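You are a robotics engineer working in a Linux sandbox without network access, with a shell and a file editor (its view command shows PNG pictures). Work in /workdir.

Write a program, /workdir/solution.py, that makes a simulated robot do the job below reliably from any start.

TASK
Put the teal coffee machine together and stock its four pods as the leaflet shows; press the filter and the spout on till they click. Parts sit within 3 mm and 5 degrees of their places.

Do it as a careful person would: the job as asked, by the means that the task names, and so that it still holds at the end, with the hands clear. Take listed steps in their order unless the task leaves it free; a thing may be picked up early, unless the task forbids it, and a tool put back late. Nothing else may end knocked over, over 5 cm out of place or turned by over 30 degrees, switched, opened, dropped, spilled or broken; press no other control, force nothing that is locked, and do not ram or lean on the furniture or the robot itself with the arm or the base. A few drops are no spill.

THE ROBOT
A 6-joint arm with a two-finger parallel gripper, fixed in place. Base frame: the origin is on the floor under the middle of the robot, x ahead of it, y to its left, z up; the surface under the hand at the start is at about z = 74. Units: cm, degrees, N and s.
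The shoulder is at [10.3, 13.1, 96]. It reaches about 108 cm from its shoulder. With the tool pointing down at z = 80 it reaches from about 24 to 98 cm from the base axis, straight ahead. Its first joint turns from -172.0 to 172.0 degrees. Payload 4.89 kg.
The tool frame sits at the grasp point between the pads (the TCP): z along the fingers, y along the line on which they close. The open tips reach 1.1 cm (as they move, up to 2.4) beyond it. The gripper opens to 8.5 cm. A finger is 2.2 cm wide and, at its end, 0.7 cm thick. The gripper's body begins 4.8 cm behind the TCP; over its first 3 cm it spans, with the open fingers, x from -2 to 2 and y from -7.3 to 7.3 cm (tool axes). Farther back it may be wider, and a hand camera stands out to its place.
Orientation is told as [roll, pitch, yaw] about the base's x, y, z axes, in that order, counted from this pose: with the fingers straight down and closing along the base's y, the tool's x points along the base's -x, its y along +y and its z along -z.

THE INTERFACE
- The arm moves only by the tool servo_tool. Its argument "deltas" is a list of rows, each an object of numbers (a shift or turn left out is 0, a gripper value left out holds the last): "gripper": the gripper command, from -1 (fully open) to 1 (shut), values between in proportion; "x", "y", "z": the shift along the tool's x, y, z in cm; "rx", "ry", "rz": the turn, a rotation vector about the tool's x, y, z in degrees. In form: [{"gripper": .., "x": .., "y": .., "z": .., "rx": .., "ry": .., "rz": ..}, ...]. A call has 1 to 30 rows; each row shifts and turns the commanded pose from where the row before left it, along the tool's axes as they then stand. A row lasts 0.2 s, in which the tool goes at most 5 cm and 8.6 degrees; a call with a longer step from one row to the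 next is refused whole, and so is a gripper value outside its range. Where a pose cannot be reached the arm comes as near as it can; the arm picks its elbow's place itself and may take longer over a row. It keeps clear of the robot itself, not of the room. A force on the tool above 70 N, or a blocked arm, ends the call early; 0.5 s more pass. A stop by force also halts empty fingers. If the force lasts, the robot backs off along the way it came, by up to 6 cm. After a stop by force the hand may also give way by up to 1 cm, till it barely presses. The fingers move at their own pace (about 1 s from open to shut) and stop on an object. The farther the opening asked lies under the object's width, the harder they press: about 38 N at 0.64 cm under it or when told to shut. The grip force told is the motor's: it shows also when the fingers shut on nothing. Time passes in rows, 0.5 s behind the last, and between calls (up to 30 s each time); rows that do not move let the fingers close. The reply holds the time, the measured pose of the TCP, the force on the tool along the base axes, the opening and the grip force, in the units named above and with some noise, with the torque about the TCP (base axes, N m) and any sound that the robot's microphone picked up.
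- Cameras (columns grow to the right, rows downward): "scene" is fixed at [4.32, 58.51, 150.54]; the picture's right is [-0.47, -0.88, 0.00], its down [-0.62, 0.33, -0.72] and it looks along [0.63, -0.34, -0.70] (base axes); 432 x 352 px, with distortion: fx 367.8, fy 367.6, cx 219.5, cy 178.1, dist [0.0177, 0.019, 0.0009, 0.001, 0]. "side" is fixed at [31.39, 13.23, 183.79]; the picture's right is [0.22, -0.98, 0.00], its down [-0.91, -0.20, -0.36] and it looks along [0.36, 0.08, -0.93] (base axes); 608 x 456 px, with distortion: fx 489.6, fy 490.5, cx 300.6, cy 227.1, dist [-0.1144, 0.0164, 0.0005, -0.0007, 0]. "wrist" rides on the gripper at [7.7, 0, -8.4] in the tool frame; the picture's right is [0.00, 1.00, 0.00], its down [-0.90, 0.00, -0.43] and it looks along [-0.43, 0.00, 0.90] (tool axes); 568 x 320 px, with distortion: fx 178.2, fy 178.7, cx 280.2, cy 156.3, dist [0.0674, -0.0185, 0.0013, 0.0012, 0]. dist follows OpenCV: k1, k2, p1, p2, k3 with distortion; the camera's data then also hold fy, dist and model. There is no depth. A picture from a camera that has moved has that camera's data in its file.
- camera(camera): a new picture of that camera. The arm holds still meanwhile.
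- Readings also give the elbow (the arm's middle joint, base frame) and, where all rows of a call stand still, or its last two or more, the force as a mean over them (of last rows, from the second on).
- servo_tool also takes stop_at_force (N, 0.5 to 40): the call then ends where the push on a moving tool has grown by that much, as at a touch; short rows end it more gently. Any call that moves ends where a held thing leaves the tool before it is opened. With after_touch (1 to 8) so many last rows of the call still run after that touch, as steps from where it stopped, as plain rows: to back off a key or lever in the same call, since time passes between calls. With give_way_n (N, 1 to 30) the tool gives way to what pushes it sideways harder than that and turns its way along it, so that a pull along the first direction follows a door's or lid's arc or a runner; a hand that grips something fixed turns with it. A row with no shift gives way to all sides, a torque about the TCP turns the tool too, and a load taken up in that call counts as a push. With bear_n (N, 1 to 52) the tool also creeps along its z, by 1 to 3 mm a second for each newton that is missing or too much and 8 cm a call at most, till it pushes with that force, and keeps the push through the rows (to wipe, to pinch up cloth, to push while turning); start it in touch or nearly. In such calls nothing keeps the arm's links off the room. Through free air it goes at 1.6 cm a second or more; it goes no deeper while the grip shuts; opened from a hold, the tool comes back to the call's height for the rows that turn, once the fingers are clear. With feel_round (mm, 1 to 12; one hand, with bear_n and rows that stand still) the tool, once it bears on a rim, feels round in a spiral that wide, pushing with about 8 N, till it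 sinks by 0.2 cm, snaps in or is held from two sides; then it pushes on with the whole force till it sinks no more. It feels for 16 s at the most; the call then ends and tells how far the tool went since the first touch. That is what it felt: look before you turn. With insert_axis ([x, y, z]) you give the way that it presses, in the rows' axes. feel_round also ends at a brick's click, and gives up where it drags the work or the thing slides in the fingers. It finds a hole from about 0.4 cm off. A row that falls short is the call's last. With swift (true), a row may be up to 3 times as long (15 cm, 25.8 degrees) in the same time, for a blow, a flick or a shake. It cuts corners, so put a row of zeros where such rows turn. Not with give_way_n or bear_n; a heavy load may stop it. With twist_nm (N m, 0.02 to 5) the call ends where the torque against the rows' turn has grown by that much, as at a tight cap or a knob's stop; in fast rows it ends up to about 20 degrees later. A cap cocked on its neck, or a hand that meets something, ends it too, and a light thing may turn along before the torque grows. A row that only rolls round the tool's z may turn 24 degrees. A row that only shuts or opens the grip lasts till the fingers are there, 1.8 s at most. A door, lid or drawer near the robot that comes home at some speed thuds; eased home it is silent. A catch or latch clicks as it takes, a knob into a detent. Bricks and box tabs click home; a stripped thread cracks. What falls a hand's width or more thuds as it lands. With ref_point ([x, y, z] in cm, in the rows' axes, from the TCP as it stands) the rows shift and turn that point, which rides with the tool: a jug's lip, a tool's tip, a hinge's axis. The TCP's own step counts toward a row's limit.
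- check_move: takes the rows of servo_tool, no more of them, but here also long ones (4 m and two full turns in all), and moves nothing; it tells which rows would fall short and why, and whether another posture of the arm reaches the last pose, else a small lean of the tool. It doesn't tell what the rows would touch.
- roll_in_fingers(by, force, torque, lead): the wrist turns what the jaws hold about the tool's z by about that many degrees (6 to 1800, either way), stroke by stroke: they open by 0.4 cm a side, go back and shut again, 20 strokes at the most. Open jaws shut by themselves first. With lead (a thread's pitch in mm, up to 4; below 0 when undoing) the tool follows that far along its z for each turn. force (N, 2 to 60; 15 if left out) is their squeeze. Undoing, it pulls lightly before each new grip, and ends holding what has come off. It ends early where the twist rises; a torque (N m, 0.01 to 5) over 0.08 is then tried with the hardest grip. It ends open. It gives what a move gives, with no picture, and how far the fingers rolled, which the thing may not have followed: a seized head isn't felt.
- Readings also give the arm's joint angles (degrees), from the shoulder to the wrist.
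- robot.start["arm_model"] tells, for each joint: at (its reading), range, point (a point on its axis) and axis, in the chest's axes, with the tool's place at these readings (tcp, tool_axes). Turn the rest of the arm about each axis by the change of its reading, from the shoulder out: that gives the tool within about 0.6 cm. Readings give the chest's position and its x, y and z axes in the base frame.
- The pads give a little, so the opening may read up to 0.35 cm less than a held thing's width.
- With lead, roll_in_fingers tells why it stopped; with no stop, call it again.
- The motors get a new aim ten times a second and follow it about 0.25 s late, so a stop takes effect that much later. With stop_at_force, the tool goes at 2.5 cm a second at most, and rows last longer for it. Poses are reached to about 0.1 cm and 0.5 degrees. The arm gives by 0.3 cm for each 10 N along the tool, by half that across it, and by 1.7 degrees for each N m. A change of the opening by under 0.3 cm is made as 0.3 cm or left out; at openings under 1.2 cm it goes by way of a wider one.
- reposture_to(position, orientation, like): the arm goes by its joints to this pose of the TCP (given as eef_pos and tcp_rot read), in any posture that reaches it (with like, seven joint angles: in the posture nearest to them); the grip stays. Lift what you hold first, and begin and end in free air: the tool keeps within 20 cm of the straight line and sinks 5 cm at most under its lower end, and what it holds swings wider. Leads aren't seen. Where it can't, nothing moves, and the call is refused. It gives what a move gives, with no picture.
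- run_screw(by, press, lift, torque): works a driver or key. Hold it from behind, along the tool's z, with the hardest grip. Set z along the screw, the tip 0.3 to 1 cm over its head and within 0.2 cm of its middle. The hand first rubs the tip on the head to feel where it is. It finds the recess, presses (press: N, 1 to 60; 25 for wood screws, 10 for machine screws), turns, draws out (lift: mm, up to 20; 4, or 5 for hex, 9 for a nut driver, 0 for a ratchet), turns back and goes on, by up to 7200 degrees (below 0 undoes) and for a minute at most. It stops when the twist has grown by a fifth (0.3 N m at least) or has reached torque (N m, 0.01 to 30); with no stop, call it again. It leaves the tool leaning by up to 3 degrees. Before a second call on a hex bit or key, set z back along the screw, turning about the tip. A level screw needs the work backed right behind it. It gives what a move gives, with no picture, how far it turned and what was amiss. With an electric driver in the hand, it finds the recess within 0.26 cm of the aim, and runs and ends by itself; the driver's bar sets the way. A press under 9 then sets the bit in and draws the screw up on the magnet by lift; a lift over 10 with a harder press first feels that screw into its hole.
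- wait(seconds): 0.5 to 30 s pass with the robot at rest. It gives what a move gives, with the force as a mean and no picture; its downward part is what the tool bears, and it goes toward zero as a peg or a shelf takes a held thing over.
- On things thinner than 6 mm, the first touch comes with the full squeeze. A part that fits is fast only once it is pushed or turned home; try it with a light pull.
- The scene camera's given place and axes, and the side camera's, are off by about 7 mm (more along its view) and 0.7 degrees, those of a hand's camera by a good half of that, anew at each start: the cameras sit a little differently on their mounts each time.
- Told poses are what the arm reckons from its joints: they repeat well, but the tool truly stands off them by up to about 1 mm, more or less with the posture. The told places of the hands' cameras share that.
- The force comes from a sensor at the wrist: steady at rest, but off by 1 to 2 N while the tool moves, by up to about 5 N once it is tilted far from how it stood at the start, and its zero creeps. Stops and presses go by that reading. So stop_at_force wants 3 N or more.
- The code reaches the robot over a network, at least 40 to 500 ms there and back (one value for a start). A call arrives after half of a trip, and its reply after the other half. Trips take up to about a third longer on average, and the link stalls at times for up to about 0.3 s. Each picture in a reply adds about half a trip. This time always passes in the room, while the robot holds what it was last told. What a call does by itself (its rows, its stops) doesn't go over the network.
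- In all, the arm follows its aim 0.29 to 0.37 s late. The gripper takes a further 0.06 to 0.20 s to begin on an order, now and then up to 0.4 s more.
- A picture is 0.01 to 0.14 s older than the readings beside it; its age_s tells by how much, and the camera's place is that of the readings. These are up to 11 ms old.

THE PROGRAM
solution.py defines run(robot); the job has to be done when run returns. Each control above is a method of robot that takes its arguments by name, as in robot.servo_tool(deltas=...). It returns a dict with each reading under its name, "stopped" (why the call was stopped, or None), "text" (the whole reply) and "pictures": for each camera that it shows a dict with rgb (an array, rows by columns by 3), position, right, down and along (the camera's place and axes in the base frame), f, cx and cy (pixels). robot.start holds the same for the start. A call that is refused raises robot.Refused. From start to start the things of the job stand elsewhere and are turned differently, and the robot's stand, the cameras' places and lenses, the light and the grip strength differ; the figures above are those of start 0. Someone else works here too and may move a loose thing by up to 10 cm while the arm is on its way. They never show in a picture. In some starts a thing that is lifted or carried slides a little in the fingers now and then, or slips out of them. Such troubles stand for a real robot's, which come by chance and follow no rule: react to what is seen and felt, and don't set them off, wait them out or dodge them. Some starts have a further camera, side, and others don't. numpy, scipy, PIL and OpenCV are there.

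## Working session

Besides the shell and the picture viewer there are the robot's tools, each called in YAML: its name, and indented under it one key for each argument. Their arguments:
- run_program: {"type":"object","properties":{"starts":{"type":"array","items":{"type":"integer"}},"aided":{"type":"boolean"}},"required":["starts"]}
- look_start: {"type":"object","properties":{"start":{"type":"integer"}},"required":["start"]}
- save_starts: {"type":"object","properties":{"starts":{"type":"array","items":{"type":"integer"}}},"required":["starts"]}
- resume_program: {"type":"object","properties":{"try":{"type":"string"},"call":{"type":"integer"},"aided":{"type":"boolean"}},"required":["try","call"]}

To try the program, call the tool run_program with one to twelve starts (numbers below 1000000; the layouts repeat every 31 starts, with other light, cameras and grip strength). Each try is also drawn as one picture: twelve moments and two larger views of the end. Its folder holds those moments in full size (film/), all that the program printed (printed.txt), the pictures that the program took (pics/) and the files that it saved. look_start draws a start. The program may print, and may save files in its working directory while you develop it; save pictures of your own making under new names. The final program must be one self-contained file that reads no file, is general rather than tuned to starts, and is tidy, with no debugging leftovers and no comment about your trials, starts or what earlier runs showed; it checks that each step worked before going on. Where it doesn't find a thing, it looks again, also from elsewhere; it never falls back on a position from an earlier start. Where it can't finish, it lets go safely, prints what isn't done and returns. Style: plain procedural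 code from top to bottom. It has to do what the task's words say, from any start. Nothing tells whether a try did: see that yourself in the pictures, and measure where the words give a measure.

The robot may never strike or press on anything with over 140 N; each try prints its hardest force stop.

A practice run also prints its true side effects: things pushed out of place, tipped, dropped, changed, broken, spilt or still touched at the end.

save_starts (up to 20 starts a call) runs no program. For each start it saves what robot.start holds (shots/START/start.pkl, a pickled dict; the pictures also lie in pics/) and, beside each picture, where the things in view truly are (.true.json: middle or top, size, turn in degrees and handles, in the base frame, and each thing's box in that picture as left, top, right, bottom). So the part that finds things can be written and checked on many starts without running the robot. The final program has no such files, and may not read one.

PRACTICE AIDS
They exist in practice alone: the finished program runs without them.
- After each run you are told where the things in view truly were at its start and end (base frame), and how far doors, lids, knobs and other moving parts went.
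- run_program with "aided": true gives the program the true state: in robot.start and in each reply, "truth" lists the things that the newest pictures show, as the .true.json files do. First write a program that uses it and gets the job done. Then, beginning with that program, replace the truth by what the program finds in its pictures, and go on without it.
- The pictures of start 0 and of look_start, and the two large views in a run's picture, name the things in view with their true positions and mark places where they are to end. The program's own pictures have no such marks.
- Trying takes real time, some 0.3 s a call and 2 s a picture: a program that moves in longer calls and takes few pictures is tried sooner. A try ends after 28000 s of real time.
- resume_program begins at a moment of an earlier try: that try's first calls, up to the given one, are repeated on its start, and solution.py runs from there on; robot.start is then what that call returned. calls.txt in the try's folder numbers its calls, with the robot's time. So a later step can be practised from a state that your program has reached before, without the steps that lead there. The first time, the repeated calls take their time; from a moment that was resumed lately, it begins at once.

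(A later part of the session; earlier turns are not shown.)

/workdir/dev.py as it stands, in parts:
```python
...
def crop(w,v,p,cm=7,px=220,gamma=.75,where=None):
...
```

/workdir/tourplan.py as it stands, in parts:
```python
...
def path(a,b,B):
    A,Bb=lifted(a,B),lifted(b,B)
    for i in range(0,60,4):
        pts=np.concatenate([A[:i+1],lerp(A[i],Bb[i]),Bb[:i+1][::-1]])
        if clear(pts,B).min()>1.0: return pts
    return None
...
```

View /workdir/v/end_f.png

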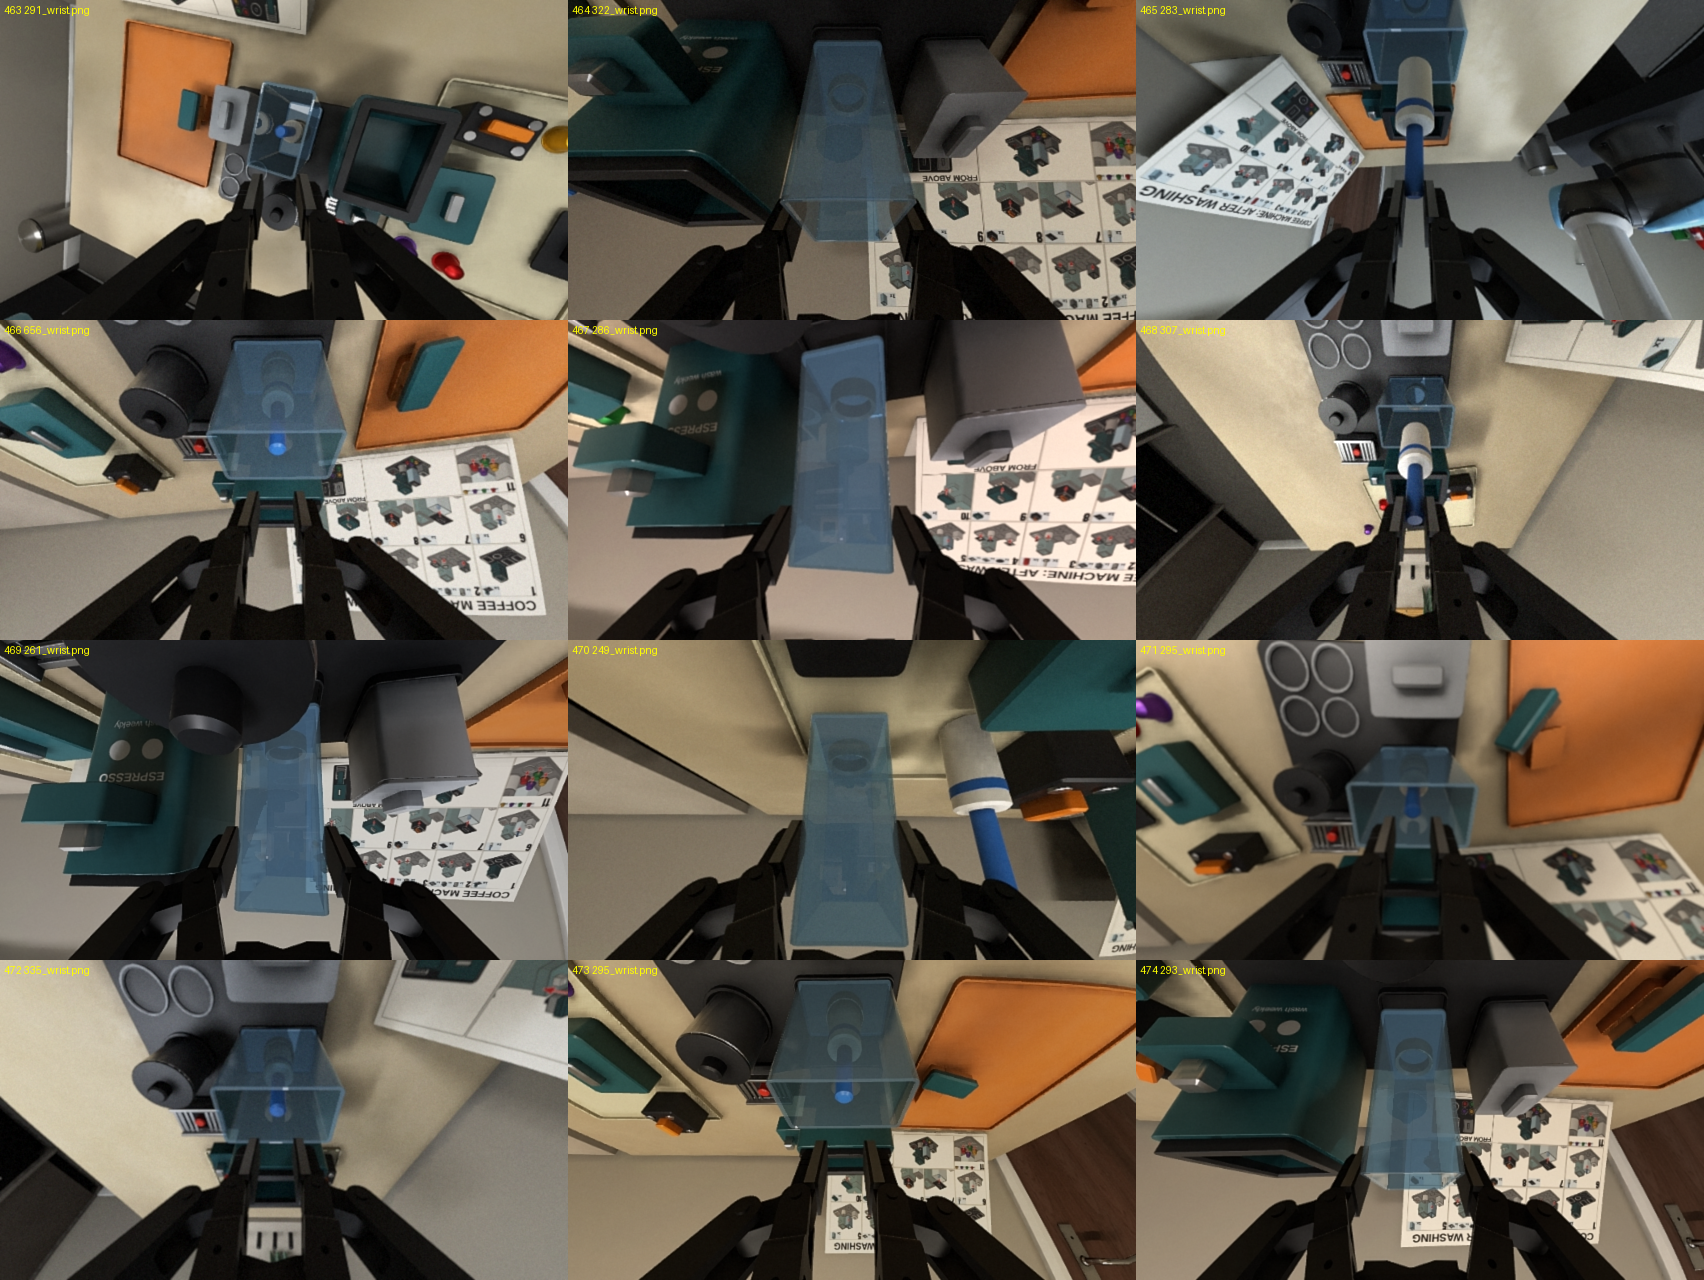

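```bash
cd /workdir && sed -n 520,1060p solution.py
```

```text
        way = [w.aim] + tools[first:first + 30]
        rows = [dict(zip(('x', 'y', 'z', 'rx', 'ry', 'rz'), step_between(a, b).tolist()))
                for a, b in zip(way, way[1:])]
        reply = w.robot.servo_tool(deltas=rows, **options)
        w.aim = way[-1]
        if reply['stopped']:
            fine = np.concatenate([straight(a, b, 20) for a, b in zip(way, way[1:])])
            w.aim = fine[length(fine[:, :3, 3] - reply['eef_pos']).argmin()]
        note_reply(w, reply)
        if reply['stopped']:
            break
    if length(w.tool[:3, 3] - w.aim[:3, 3]) > 0.18 or angle_between(w.tool, w.aim) > 0.8:
        w.aim = w.tool
    return not reply['stopped']


def slide(w, goal, stride, **options):
    """Move in a straight line, in rows no longer than stride."""
    step = step_between(w.aim, goal)
    count = int(max(length(step[:3]) / stride, length(step[3:]) / min(4 * stride, 7))) + 1
    return servo(w, straight(w.aim, goal, count)[1:], **options)


def set_opening(w, width):
    """Move the fingers; at 0 they shut with their full force."""
    command = float(np.clip(1 - 2 * width / WIDEST, -1, 1))
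    note_reply(w, w.robot.servo_tool(deltas=[{'gripper': command}]))


def way_up(tool, direction):
    """Poses that rise from a tool pose, drawn in where the arm would be over-stretched."""
    tools = [tool]
    while tools[-1][2, 3] < TABLE + 42 and len(tools) < 90:
        inward = unit((SHOULDER - tools[-1][:3, 3]) * [1, 1, 0])
        rise = direction if len(tools) < 16 else Z
        options = shifted(tools[-1], 0.6 * unit(rise + np.arange(0, 3, 0.25)[:, None] * inward))
        able = joints_for(options)[1]
        if not able.any():
            break
        tools.append(options[able.argmax()])
    return np.array(tools)


def joint_line(a, b):
    """Tool poses from a to b with all joints turning evenly."""
    ends = joints_for(np.array([a, b]))[0]
    count = int(np.abs(ends[1] - ends[0]) @ [90, 80, 60, 30, 30, 14] / 0.8) + 2
    tools = arm_points(np.linspace(*ends, count)).tool
    tools[0], tools[-1] = a, b
    return tools


def lowered(w, tools):
    """The same way, with the load no higher over the things than it needs to be."""
    heights, drops = tools[:, 2, 3], np.arange(1.0, 24)
    below = shifted(tools[:, None], -drops[:, None] * Z).reshape(-1, 4, 4)
    free = clearance(w, below, w.width, load_points(w)).reshape(len(tools), -1) > 2.5
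    need = heights - np.cumprod(free, 1).sum(1)
    need[[0, -1]] = heights[[0, -1]]
    apart = length(tools[:, None, :2, 3] - tools[:, :2, 3]) + angle_between(tools[:, None], tools) / 30
    return shifted(tools, np.minimum((need - 1.5 * apart).max(1) - heights, 0)[:, None] * Z)


def plan_path(w, goal):
    """Up, across and down to the goal: tool poses and the room at each, or None."""
    def room(tools):
        return clearance(w, tools, w.width, load_points(w))

    ends = []
    for tool in (w.aim, goal):
        ways = []
        for direction in (Z, -tool[:3, 2]):
            tools = way_up(tool, direction)
            gaps = room(tools)
            free = np.argmin(np.r_[gaps >= min(gaps[0] - 0.15, 0.5), False])
            ways.append((tools[:max(free, 1)], gaps[:max(free, 1)]))
        ends.append(max(ways, key=lambda way: way[0][-1, 2, 3] + 2 * way[1][:12].clip(0, 2).mean())[0])
    up, down = ends
    for margin in (3.5, 1.2):
        for height in np.arange(min(up[0, 2, 3], down[0, 2, 3]), TABLE + 46, 3.0):
            i, j = [min(np.searchsorted(way[:, 2, 3], height), len(way) - 1) for way in (up, down)]
            across = joint_line(up[i], down[j])
            gaps = room(across)
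            from_end = 0.8 * np.minimum(np.arange(len(gaps)), np.arange(len(gaps))[::-1])
            least = max(min(gaps[0], gaps[-1]) - 0.2, 0.5)
            if (gaps >= np.minimum(margin, least + 0.1 * from_end)).all():
                tools = np.concatenate([up[:i], across, down[:j][::-1]])
                tools = lowered(w, tools) if w.held else tools
                return tools, room(tools)
    return None


def travel(w, goal, feeling=0):
    """Go to a tool pose round the things, slowly where they are near.  False if there is no way.

    For about the last feeling cm, a touch stops the arm."""
    path = plan_path(w, goal)
    if path is None:
        return False
    tools, gaps = path
    stride = np.clip(0.6 * minimum_filter1d(gaps, 7), 0.6, 3.0 if w.held else 4.0)
    steps = np.maximum(length(np.diff(tools[:, :3, 3], axis=0)),
                       angle_between(tools[1:], tools[:-1]) * stride.max() / 7.5) + 1e-6
    along = np.r_[0, np.cumsum(steps)]
    stride = np.minimum(stride, 0.7 + 0.6 * np.minimum(along, along[-1] - along))
    clock = np.r_[0, np.cumsum(steps / stride[1:])]
    marks = np.interp(np.linspace(0, clock[-1], int(clock[-1]) + 2)[1:], clock, np.arange(len(tools)))
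    rows = []
    for mark in marks[:-1]:
        k = int(mark)
        rows.append(straight(tools[k], tools[k + 1], 50)[round(50 * (mark - k))])
    rows = np.array(rows + [goal])
    swift = np.argmax(np.r_[length(rows[:, :3, 3] - goal[:3, 3]) < feeling, True])
    for part, options in ((rows[:swift], {}), (rows[swift:], {'stop_at_force': 9})):
        if len(part) and not servo(w, part, **options) and length(w.tool[:3, 3] - goal[:3, 3]) > 0.5:
            raise Bumped(f"the arm was stopped on its way ({w.reply['stopped']})")
    return True

# ---------------------------------------------------------------- the hand camera


def project(w, view, points):
    """Pixels of points in a view, and whether the view shows them clear of the hand."""
    local = apply(inverse(view.tool @ w.mount), points)
    depth = np.maximum(local[..., 2], 0.4 * length(local))
    x, y = local[..., 0] / depth, local[..., 1] / depth
    k1, k2, p1, p2, k3 = view.distortion
    rr = x * x + y * y
    stretch = 1 + rr * (k1 + rr * (k2 + rr * k3))
    u = (x * stretch + 2 * p1 * x * y + p2 * (rr + 2 * x * x)) * view.lens[0, 0] + view.lens[0, 2]
    v = (y * stretch + 2 * p2 * x * y + p1 * (rr + 2 * y * y)) * view.lens[1, 1] + view.lens[1, 2]
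    rows, columns = view.free.shape
    shown = view.free[v.round().clip(0, rows - 1).astype(int), u.round().clip(0, columns - 1).astype(int)]
    return np.stack([u, v], -1).astype(np.float32), shown & (depth == local[..., 2])


def eye_of(w, view):
    return (view.tool @ w.mount)[:3, 3]


def sample(image, pixels):
    return cv2.remap(image, pixels, None, cv2.INTER_LINEAR, borderMode=cv2.BORDER_REPLICATE)


def view_from(w, picture):
    """A picture of the hand camera, with the tool's pose and the pixels the hand leaves free."""
    rows, columns = picture['rgb'].shape[:2]
    lens = np.array([[picture['f'], 0, picture['cx']],
                     [0, picture.get('fy', picture['f']), picture['cy']], [0, 0, 1]])
    distortion = np.array(picture.get('dist', np.zeros(5)), float)
    grid = np.mgrid[0.5:rows:2, 0.5:columns:2][::-1].reshape(2, -1).T
    rays = unit(np.c_[cv2.undistortPoints(grid[:, None], lens, distortion)[:, 0], np.ones(len(grid))])
    balls = hand_balls(round(w.width, 1))
    centres = apply(inverse(w.mount), balls[:, :3])
    seen = centres[:, 2] > balls[:, 3] * 0.5
    limits = np.sqrt((length(centres) ** 2 - (balls[:, 3] + w.mount_doubt) ** 2).clip(0))
    covered = (rays @ centres[seen].T > limits[seen]).any(1).reshape((rows + 1) // 2, -1)
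    free = cv2.resize((~covered).astype(np.uint8), (columns, rows), interpolation=cv2.INTER_NEAREST)
    free = cv2.erode(free, np.ones((5, 5)), borderValue=0).astype(bool)
    image = cv2.GaussianBlur(picture['rgb'].astype(np.float32), (0, 0), 0.5)
    return SimpleNamespace(tool=w.tool, lens=lens, distortion=distortion, free=free, image=image,
                           load={w.held.name: w.tool @ w.held.pose} if w.held else {})


def look(w):
    """A new view from where the hand is."""
    return view_from(w, w.robot.camera(camera='wrist')['pictures']['wrist'])


def hidden(eye, points, where):
    """Which points the things at these poses hide from the eye."""
    out = np.zeros(len(points), bool)
    if not len(points):
        return out
    middle = points.mean(0)
    spread = length(points - middle).max()
    for name, T in where.items():
        thing = MODELS[name]
        centre = apply(T, thing.centre)
        share = np.clip((centre - middle) @ (eye - middle) / length(eye - middle) ** 2, 0, 1)
        if length(middle + share * (eye - middle) - centre) < thing.radius + spread:
            back = inverse(T)
            for solid in thing.blocks:
                if solid.colour != 'clear':
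                    out[~out] = hidden_by(solid, apply(back, eye), apply(back, points[~out]))
    return out


def look_at(w, point, distance, elevation, unlike=(), side=None, wrist=None, ignore=()):
    """Move the camera to where it sees a point from about that far and that high, and look.

    It keeps away from the directions of the views in unlike, near the direction side and
    near the wrist angle wrist."""
    azimuth, rise, scale, roll = [a.ravel() for a in np.meshgrid(
        np.arange(0, 360, 30), np.clip(elevation + np.array([0, -12, 12, -25, 25, -40]), 12, 89),
        [1, 1.25, 1.6], np.arange(0, 360, 30))]
    facing = turn(Z, azimuth) @ turn(Y, 90.0 + rise) @ turn(Z, roll)
    towards = facing[:, :, 2]
    eyes = point - towards * (distance * scale)[:, None]
    tools = pose(eyes, facing @ turn(X, -8.0)) @ inverse(w.mount)
    joints, able = joints_for(tools)
    cost = (np.abs(rise - elevation) / 12 + 4 * (scale - 1) + 1.5 * (1 + tools[:, 2, 2])
            + np.abs(joints - joints_for(w.aim)[0]) @ [0.5, 0.5, 0.3, 0.3, 0.3, 0.3])
    for view in unlike:
        cost += 5 * np.exp(8 * (towards @ unit(point - eye_of(w, view)) - 1))
    if side is not None:
        cost += 8 * (1 + towards @ side)
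    if wrist is not None:
        cost += 2 * np.abs(joints[:, 5] - np.radians(wrist))
    order = np.argsort(cost)
    order = order[able[order]][:600]
    others = {name: T for name, T in w.where.items() if name not in ignore}
    order = order[clearance(w, tools[order], w.width, load_points(w)) > 2.0]
    for k in sorted(order[:150], key=lambda k: hidden(eyes[k], point[None], others)[0])[:4]:
        if travel(w, tools[k]):
            return look(w)
    raise OutOfReach('no place to look from can be reached')


def look_round(w, point, distance, elevations):
    """Views of a point from different sides, as many of them as can be had."""
    views = []
    for elevation in elevations:
        with suppress(OutOfReach):
            views.append(look_at(w, point, distance, elevation, views, ignore=w.where))
    return views

# ---------------------------------------------------------------- seeing the things

COLOURS = {   # ranges of hue (degrees, from -30), saturation and value
    'black': (-30, 330, 0, 1, 0, 0.36), 'grey': (-30, 330, 0, 0.27, 0.14, 0.8),
    'white': (-30, 330, 0, 0.44, 0.34, 1), 'red': (-30, 14, 0.45, 1, 0.2, 1),
    'orange': (14, 40, 0.5, 1, 0.15, 1), 'gold': (31, 60, 0.42, 1, 0.25, 1),
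    'green': (80, 155, 0.3, 1, 0.12, 1), 'teal': (145, 210, 0.17, 1, 0.05, 0.7),
    'clear': (110, 235, 0.04, 0.65, 0.2, 1), 'blue': (200, 240, 0.35, 1, 0.15, 1),
    'purple': (250, 320, 0.25, 1, 0.12, 1), 'slate': (-30, 330, 0, 0.45, 0.04, 0.62),
    'table': (10, 70, 0.06, 0.9, 0.36, 1)}


def has_colour(rgb, colour):
    """Which pixels have a named colour."""
    hue, saturation, value = cv2.split(cv2.cvtColor(rgb.clip(0, 255) / 255, cv2.COLOR_RGB2HSV))
    channels = ((hue + 30) % 360 - 30, saturation, value)
    limits = COLOURS[colour]
    return np.all([(c >= low) & (c <= high)
                   for c, low, high in zip(channels, limits[::2], limits[1::2])], 0)


def unhidden(w, view, name, T, points):
    """Pixels of a thing's points, and which of them the view shows."""
    pixels, shown = project(w, view, points)
    shown[shown] = ~hidden(eye_of(w, view), points[shown], {**w.where, **view.load, name: T})
    return pixels, shown


def skin_in(w, view, name, T):
    """Pixels of the points on a thing's faces, and which of them show and face the camera."""
    skin = MODELS[name].skin
    points = apply(T, skin.at)
    pixels, shown = unhidden(w, view, name, T, points)
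    return pixels, shown & ((unit(eye_of(w, view) - points) @ T[:3, :3] * skin.normal).sum(1) > 0.4)


def edge_profiles(w, view, name, T, reach):
    """The picture's contrast across each visible piece of a thing's outline, in half pixels."""
    edges, camera = MODELS[name].edges, view.tool @ w.mount
    sight = apply(inverse(T), camera[:3, 3]) - edges.at
    chosen = np.nonzero((sight * edges.first).sum(1) * (sight * edges.second).sum(1) < 0)[0]
    points = apply(T, edges.at[chosen])
    pixels, shown = unhidden(w, view, name, T, points)
    chosen, points, pixels = chosen[shown], points[shown], pixels[shown]
    if len(chosen) < 4:
        return None
    tangent = project(w, view, points + 0.1 * edges.along[chosen] @ T[:3, :3].T)[0] - pixels
    weight = np.minimum(10 * length(tangent) * edges.length[chosen], 4)
    tangent = unit(tangent)
    normal = tangent[:, ::-1] * [1, -1]
    local = apply(inverse(camera), points)
    slope = np.c_[normal, -(normal * local[:, :2]).sum(1) / local[:, 2]] * view.lens[0, 0] / local[:, 2:]
    across = np.arange(-reach - 0.5, reach + 0.6, 0.5)[:, None] * normal[:, None] + pixels[:, None]
    strips = [cv2.remap(view.image, (across + k * tangent[:, None]).astype(np.float32), None,
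                        cv2.INTER_CUBIC, borderMode=cv2.BORDER_REPLICATE) for k in (-1, 0, 1)]
    strip = sum(strips) / 3
    contrast = length(strip[:, 2:] - strip[:, :-2])
    lengthwise = length(strips[2] - strips[0])[:, 1:-1] / 2
    crest = contrast / (maximum_filter1d(contrast, 7, axis=1) + 1e-6)
    return SimpleNamespace(points=points, slope=slope @ camera[:3, :3].T, weight=weight, contrast=contrast,
                           ridge=crest ** 3 * ((contrast - lengthwise - 1) / (contrast + 4)).clip(0))


def outline_in(w, views, name, T, reach):
    """The edge profiles of all views together, or None where none shows the thing."""
    parts = [vars(p) for p in (edge_profiles(w, view, name, T, reach) for view in views) if p]
    return parts and SimpleNamespace(**{k: np.concatenate([p[k] for p in parts]) for k in parts[0]})


def nearest_edges(seen):
    """For each profile, how many pixels off its edge lies and how far it is to be trusted."""
    offsets = (np.arange(seen.ridge.shape[1]) - seen.ridge.shape[1] // 2) / 2
    peak = (seen.ridge * np.exp(-offsets ** 2 / 8))[:, 1:-1].argmax(1) + 1
    rows = np.arange(len(peak))
    a, b, c = [seen.contrast[rows, peak + k] for k in (-1, 0, 1)]
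    offset = offsets[peak] + 0.25 * np.clip((c - a) / np.maximum(2 * b - a - c, 1e-3), -2, 2)
    return offset, seen.weight * seen.ridge[rows, peak] / (1 + (offset / 0.8) ** 2)


def levers(seen, centre):
    """Pixels by which each edge moves for a cm of shift and a degree of turn about a centre."""
    return np.c_[seen.slope, np.radians(np.cross(seen.points - centre, seen.slope))]


def refine(w, views, name, T, spread, frame=np.eye(3), pivot=None):
    """Fit a thing's outline to the views.  spread: the doubt in shift and turn along frame."""
    pivot = MODELS[name].centre if pivot is None else pivot
    scale = np.kron(np.eye(2), frame) * np.asarray(spread, float)
    seen = outline_in(w, views, name, T, 1)
    if not seen:
        return T
    reach = int(np.clip(2.5 * length(levers(seen, apply(T, pivot)) @ scale).max(), 3, 30))
    seen = outline_in(w, views, name, T, reach)
    effect = (2 * levers(seen, apply(T, pivot)) @ scale).astype(np.float32)
    random, best = np.random.default_rng(0), np.zeros(6)
    for width in (1.2, 0.5, 0.2):
        ridge = gaussian_filter1d(seen.ridge, 0.5 + 0.15 * reach * width, axis=1)
        trials = best + width * random.normal(size=(500, 6)) * (np.arange(500) > 0)[:, None]
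        columns = (effect @ trials.T + 2 * reach + 0.5).astype(int).clip(0, 4 * reach)
        votes = seen.weight @ np.take_along_axis(ridge, columns, 1) / seen.weight.sum()
        best = trials[(votes - 0.003 * (trials ** 2).sum(1)).argmax()]
    for _ in range(3):
        fitted = nudged(T, scale @ best, pivot)
        seen = outline_in(w, views, name, fitted, 3)
        if not seen:
            return T
        offset, trust = nearest_edges(seen)
        effect = levers(seen, apply(fitted, pivot)) @ scale
        weighted = 0.25 * effect.T * trust
        best = best + np.linalg.solve(weighted @ effect + np.eye(6), weighted @ offset - best)
    return nudged(T, scale @ best, pivot)


def likeness(w, views, name, T):
    """How well the views bear out a thing at a pose: 0 to 1, and how many pixels of outline show."""
    seen = outline_in(w, views, name, T, 3)
    if not seen:
        return 0.0, 0.0
    edges = np.average(seen.ridge[:, 5:8].max(1), weights=seen.weight)
    skin, right, visible = MODELS[name].skin, [np.ones(1)], 1
    for view in views:
        pixels, shown = skin_in(w, view, name, T)
        visible += shown.sum()
        for colour in set(skin.colour[shown]) & set(COLOURS) - {'clear'}:
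            rgb = sample(view.image, pixels[None, shown & (skin.colour == colour)])
            right.append(has_colour(rgb, colour)[0])
    right = np.concatenate(right)
    wrong = max(0.7 - right.mean(), 0) * min(2.5 * len(right) / visible, 1)
    return edges * (1 - wrong), seen.weight.sum()


@lru_cache(None)
def resting_poses(name):
    """The ways a thing can rest on a level surface at z = 0, the most upright first."""
    thing = MODELS[name]
    if name == 'leaflet':
        return [LEAFLET_LEAN]
    hull = ConvexHull(thing.corners)
    found = []
    for plane in sorted(np.unique(hull.equations.round(4), axis=0).tolist(), key=lambda p: p[2]):
        down = unit(plane[:3])
        T = pose(-plane[3] * Z - swing(down, -Z) @ thing.centre * [1, 1, 0], swing(down, -Z))
        corners = apply(T, thing.corners)
        feet = corners[corners[:, 2] < 0.06, :2] - apply(T, thing.balance)[:2]
        steady = ConvexHull(feet, qhull_options='QJ').equations[:, 2].max() < -0.05
        alike = [(spins(thing.turns)[:, :3, :3] @ -other[2, :3] @ down).max() > 0.97 for other in found]
        if steady and not any(alike):
            found.append(T)
    return found + [pose(STAND * Z)] * (name == 'spout')


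def usual_poses(name):
    """The ways a thing rests if it hasn't been dropped."""
    return resting_poses(name)[:None if name in TOPPLY else 1]


def wedged_poses(name):
    """A thing at all leans, and at all heights at which it could be caught on others."""
    thing, poses = MODELS[name], []
    for tilt in range(0, 181, 20):
        count = max(1, round(18 * np.sin(np.radians(tilt)) / thing.turns))
        for lean in turn(X, tilt) @ turn(Z, np.arange(count) * 360 / thing.turns / count):
            poses += [pose(z * Z - lean @ thing.centre, lean) for z in np.arange(1.2, 22, 1.2)]
    return poses


def top_view(name, T):
    """Edge points with their heading, and coloured points, of a thing seen from above."""
    thing = MODELS[name]
    edges, skin, up = thing.edges, thing.skin, T[2, :3]
    first, second = edges.first @ up, edges.second @ up
    rim = (np.maximum(first, second) > 0.15) & (np.minimum(first, second) <= 0.15)
    rim &= (np.abs(edges.along @ up) < 0.9) & ~hidden(500 * Z, apply(T, edges.at), {name: T})
    total = np.cumsum(edges.length * rim)
    count = int(min(10 + 12 * thing.radius, 200))
    chosen = np.searchsorted(total, (np.arange(count) + 0.5) * total[-1] / count)
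    along = edges.along[chosen] @ T[:3, :3].T
    top = (skin.normal @ up > 0.4) & np.isin(skin.colour, list(COLOURS))
    top = np.nonzero(top & ~hidden(500 * Z, apply(T, skin.at), {name: T}))[0]
    alike = [top[skin.colour[top] == colour] for colour in set(skin.colour[top])]
    patches = [(apply(T, skin.at[group[::len(group) // 16 + 1]]), skin.colour[group[0]]) for group in alike]
    return apply(T, edges.at[chosen]), np.degrees(np.arctan2(along[:, 1], along[:, 0])), patches


def level_grid(centre, half, cell, height):
    """Points on a level square round centre."""
    steps = np.arange(-half, half + 1) * cell
    return np.stack(np.broadcast_arrays(centre[0] + steps, centre[1] + steps[:, None], height), -1)


def flat_pictures(w, views, grid):
    """The views laid on a level grid, each with the trust due to its cells."""
    images, trusts = [], []
    for view in views:
        pixels, shown = project(w, view, grid)
        sight = eye_of(w, view) - grid
        images.append(sample(view.image, pixels))
        trusts.append(shown * sight[..., 2].clip(0) ** 4 / length(sight) ** 6)
    trusts = np.array(trusts, np.float32)
    return images, trusts / (trusts.sum(0) + 1e-9)


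def edge_field(image):
    """Edge strength and direction as complex numbers whose angle is twice the edge's heading."""
    gx, gy = cv2.Sobel(image, -1, 1, 0, scale=1 / 8), cv2.Sobel(image, -1, 0, 1, scale=1 / 8)
    field = (gy * gy - gx * gx).sum(-1) - 2j * (gx * gy).sum(-1)
    return field / (np.abs(field) + 8 * np.sqrt(np.abs(field)) + 16)


def candidates(w, views, names, centre, radius, ways, floor):
    """Likely poses of things lying in these ways round centre: (score, name, pose), best first."""
    size = max(MODELS[name].radius for name in names)
    cell = max(0.3, size / 30)
    inner, border = int(radius / cell), int(1.5 * size / cell) + 2
    others = {name: T for name, T in w.where.items() if name not in (*names, 'leaflet') and names[0] in STEPS}

    def grid(k):
        return level_grid(centre, inner + border, cell, floor + 2 * cell * k)

    @lru_cache(None)
    def level(k):
        flats = list(zip(*flat_pictures(w, views, grid(k))))
        field = sum(edge_field(image) * t for image, t in flats).astype(np.complex64)
        return [(np.uint8(image), np.float16(t)) for image, t in flats], field

    @lru_cache(None)
    def layer(k, cue):
        flats, field = level(k)
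        if cue == 'uncovered':
            return ~hidden(np.r_[centre[:2], 900], grid(k).reshape(-1, 3), others).reshape(field.shape)
        if cue in COLOURS:
            return sum(has_colour(np.float32(image), cue) * np.float32(t) for image, t in flats)
        facing = (field * np.exp(-2j * np.radians(15 * cue))).real.astype(np.float32)
        return cv2.GaussianBlur(facing, (0, 0), 0.6)

    def mean_over(points, cues):
        total = np.zeros((2 * inner + 1, 2 * inner + 1), np.float32)
        for (x, y, k), cue in zip(np.rint(points / [cell, cell, 2 * cell]).astype(int).tolist(), cues):
            total += layer(k, cue)[border + y:border + y + len(total), border + x:border + x + len(total)]
        return total / len(points)

    found = []
    for name in names:
        thing = MODELS[name]
        for rest in ways(name):
            points, headings, patches = top_view(name, rest)
            body = apply(rest, 0.8 * thing.skin.solid[::14] + 0.2 * thing.centre)
            period = 360 / thing.turns if abs(rest[2, 2]) > 0.999 else 360
            yaws = np.arange(0, period, 15 if period == 15 else min(130 * cell / thing.radius, 15))
            scores = []
            for yaw, spin in zip(yaws, turn(Z, yaws)):
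                score = mean_over(points @ spin.T, (np.rint((headings + yaw) / 15).astype(int) % 12).tolist())
                score *= mean_over(body @ spin.T, ['uncovered'] * len(body)) ** 6
                for spots, colour in patches:
                    share = mean_over(spots @ spin.T, [colour] * len(spots))
                    score *= (0.1 + 0.9 * share) ** (0.75 / len(patches))
                scores.append(score)
            score, best_yaw = np.max(scores, 0), yaws[np.argmax(scores, 0)]
            score *= 0.55 if rest[2, 2] < 0.9 or ways is wedged_poses else 1
            for _ in range(3):
                y, x = np.unravel_index(score.argmax(), score.shape)
                at = [centre[0] + (x - inner) * cell, centre[1] + (y - inner) * cell, floor]
                found.append((score[y, x], name, pose(at, turn(Z, best_yaw[y, x])) @ rest))
                cv2.circle(score, (int(x), int(y)), 6, -1, -1)
    return sorted(found, key=lambda item: -item[0])


def calibrate(w, views, names):
    """Fit the camera's seat on the hand, so that all views agree on where the things are."""
    scale = np.r_[0.4, 0.4, 0.8, 0.5, 0.5, 0.5, np.tile([1, 1, 0.3, 0.3, 0.3, 3], len(names))]
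    total = np.zeros(len(scale))
    for first in (True, False, False, False):
        normal, pull = np.eye(len(scale)), -total
        for k, name in enumerate(names, 1):
            T = w.where[name]
            for view in views:
                own = T
                if first and name == 'machine':
                    own = refine(w, [view], name, T, [0.5, 0.5, 0.4, 0.7, 0.7, 1])
                seen = edge_profiles(w, view, name, own, 3)
                if seen:
                    offset, trust = nearest_edges(seen)
                    offset += (seen.slope * (seen.points - apply(T @ inverse(own), seen.points))).sum(1)
                    camera = view.tool @ w.mount
                    effect = np.zeros((len(offset), len(scale)))
                    effect[:, :6] = -levers(seen, camera[:3, 3]) @ np.kron(np.eye(2), camera[:3, :3])
                    effect[:, 6 * k:6 * k + 6] = levers(seen, T[:3, 3])
                    weighted = 0.25 * (effect * scale).T * trust
                    normal, pull = normal + weighted @ effect * scale, pull + weighted @ offset
        step = np.linalg.solve(normal, pull)
        total = total + step
        steps = (scale * step).reshape(-1, 6)
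        w.mount = w.mount @ nudged(np.eye(4), steps[0])
        w.where.update({name: nudged(w.where[name], step) for name, step in zip(names, steps[1:])})


def overlap(name, T, other, place):
    """How deep two things at these poses would reach into each other."""
    return max(-distance_to(solid, apply(inverse(A) @ B, MODELS[b].skin.solid)).min()
               for a, A, b, B in ((name, T, other, place), (other, place, name, T))
               for solid in MODELS[a].blocks)


def matches(w, views, names, centre, radius, ways=usual_poses, floor=TABLE + TRAY / 2):
    """The things' likely poses near centre, fitted to the views: (merit, name, pose)."""
    found, tried = [], dict.fromkeys(names, 0)
    for score, name, T in candidates(w, views, names, centre, radius, ways, floor) if views else ():
        tried[name] += 1
        if score > 0.1 and tried[name] <= 6:
            size, lean = MODELS[name].radius, 4 if ways is resting_poses or name == 'spout' else 0.7
            spread = [max(0.3, size / 20)] * 2 + [0.2 + lean / 30, lean, lean, min(4, 40 / size)]
            T = refine(w, views, name, T, spread)
            fit, pixels = likeness(w, views, name, T)
            sunk = max(TABLE - apply(T, MODELS[name].corners)[:, 2].min(), 0) * (name in STEPS)
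```

```bash
cd /workdir && cat > endg.py <<'EOF'
import sys,glob,os
from PIL import Image,ImageDraw
rows=[(464,322,3),(465,283,0),(467,286,3),(468,307,0),(469,261,3),(470,249,5),(474,293,3)]
N=12
W=Image.new('RGB',(150*N,200*len(rows)))
for r,(s,n,skip) in enumerate(rows):
    ps=sorted(glob.glob(f'runs/030_start{s}/pics/*_wrist.png'),key=lambda p:int(os.path.basename(p).split('_')[0]))
    ps=[p for p in ps if int(os.path.basename(p).split('_')[0])>n][skip:skip+N]
    for c,p in enumerate(ps):
        im=Image.open(p).convert('RGB').crop((186,0,374,250)).resize((150,200));ImageDraw.Draw(im).text((2,2),f'{s} '+os.path.basename(p)[:3],fill=(255,255,0))
        W.paste(im,(150*c,200*r))
W.save('v/end_g.png')
EOF
python3 endg.py
```

```text
(no output)
```

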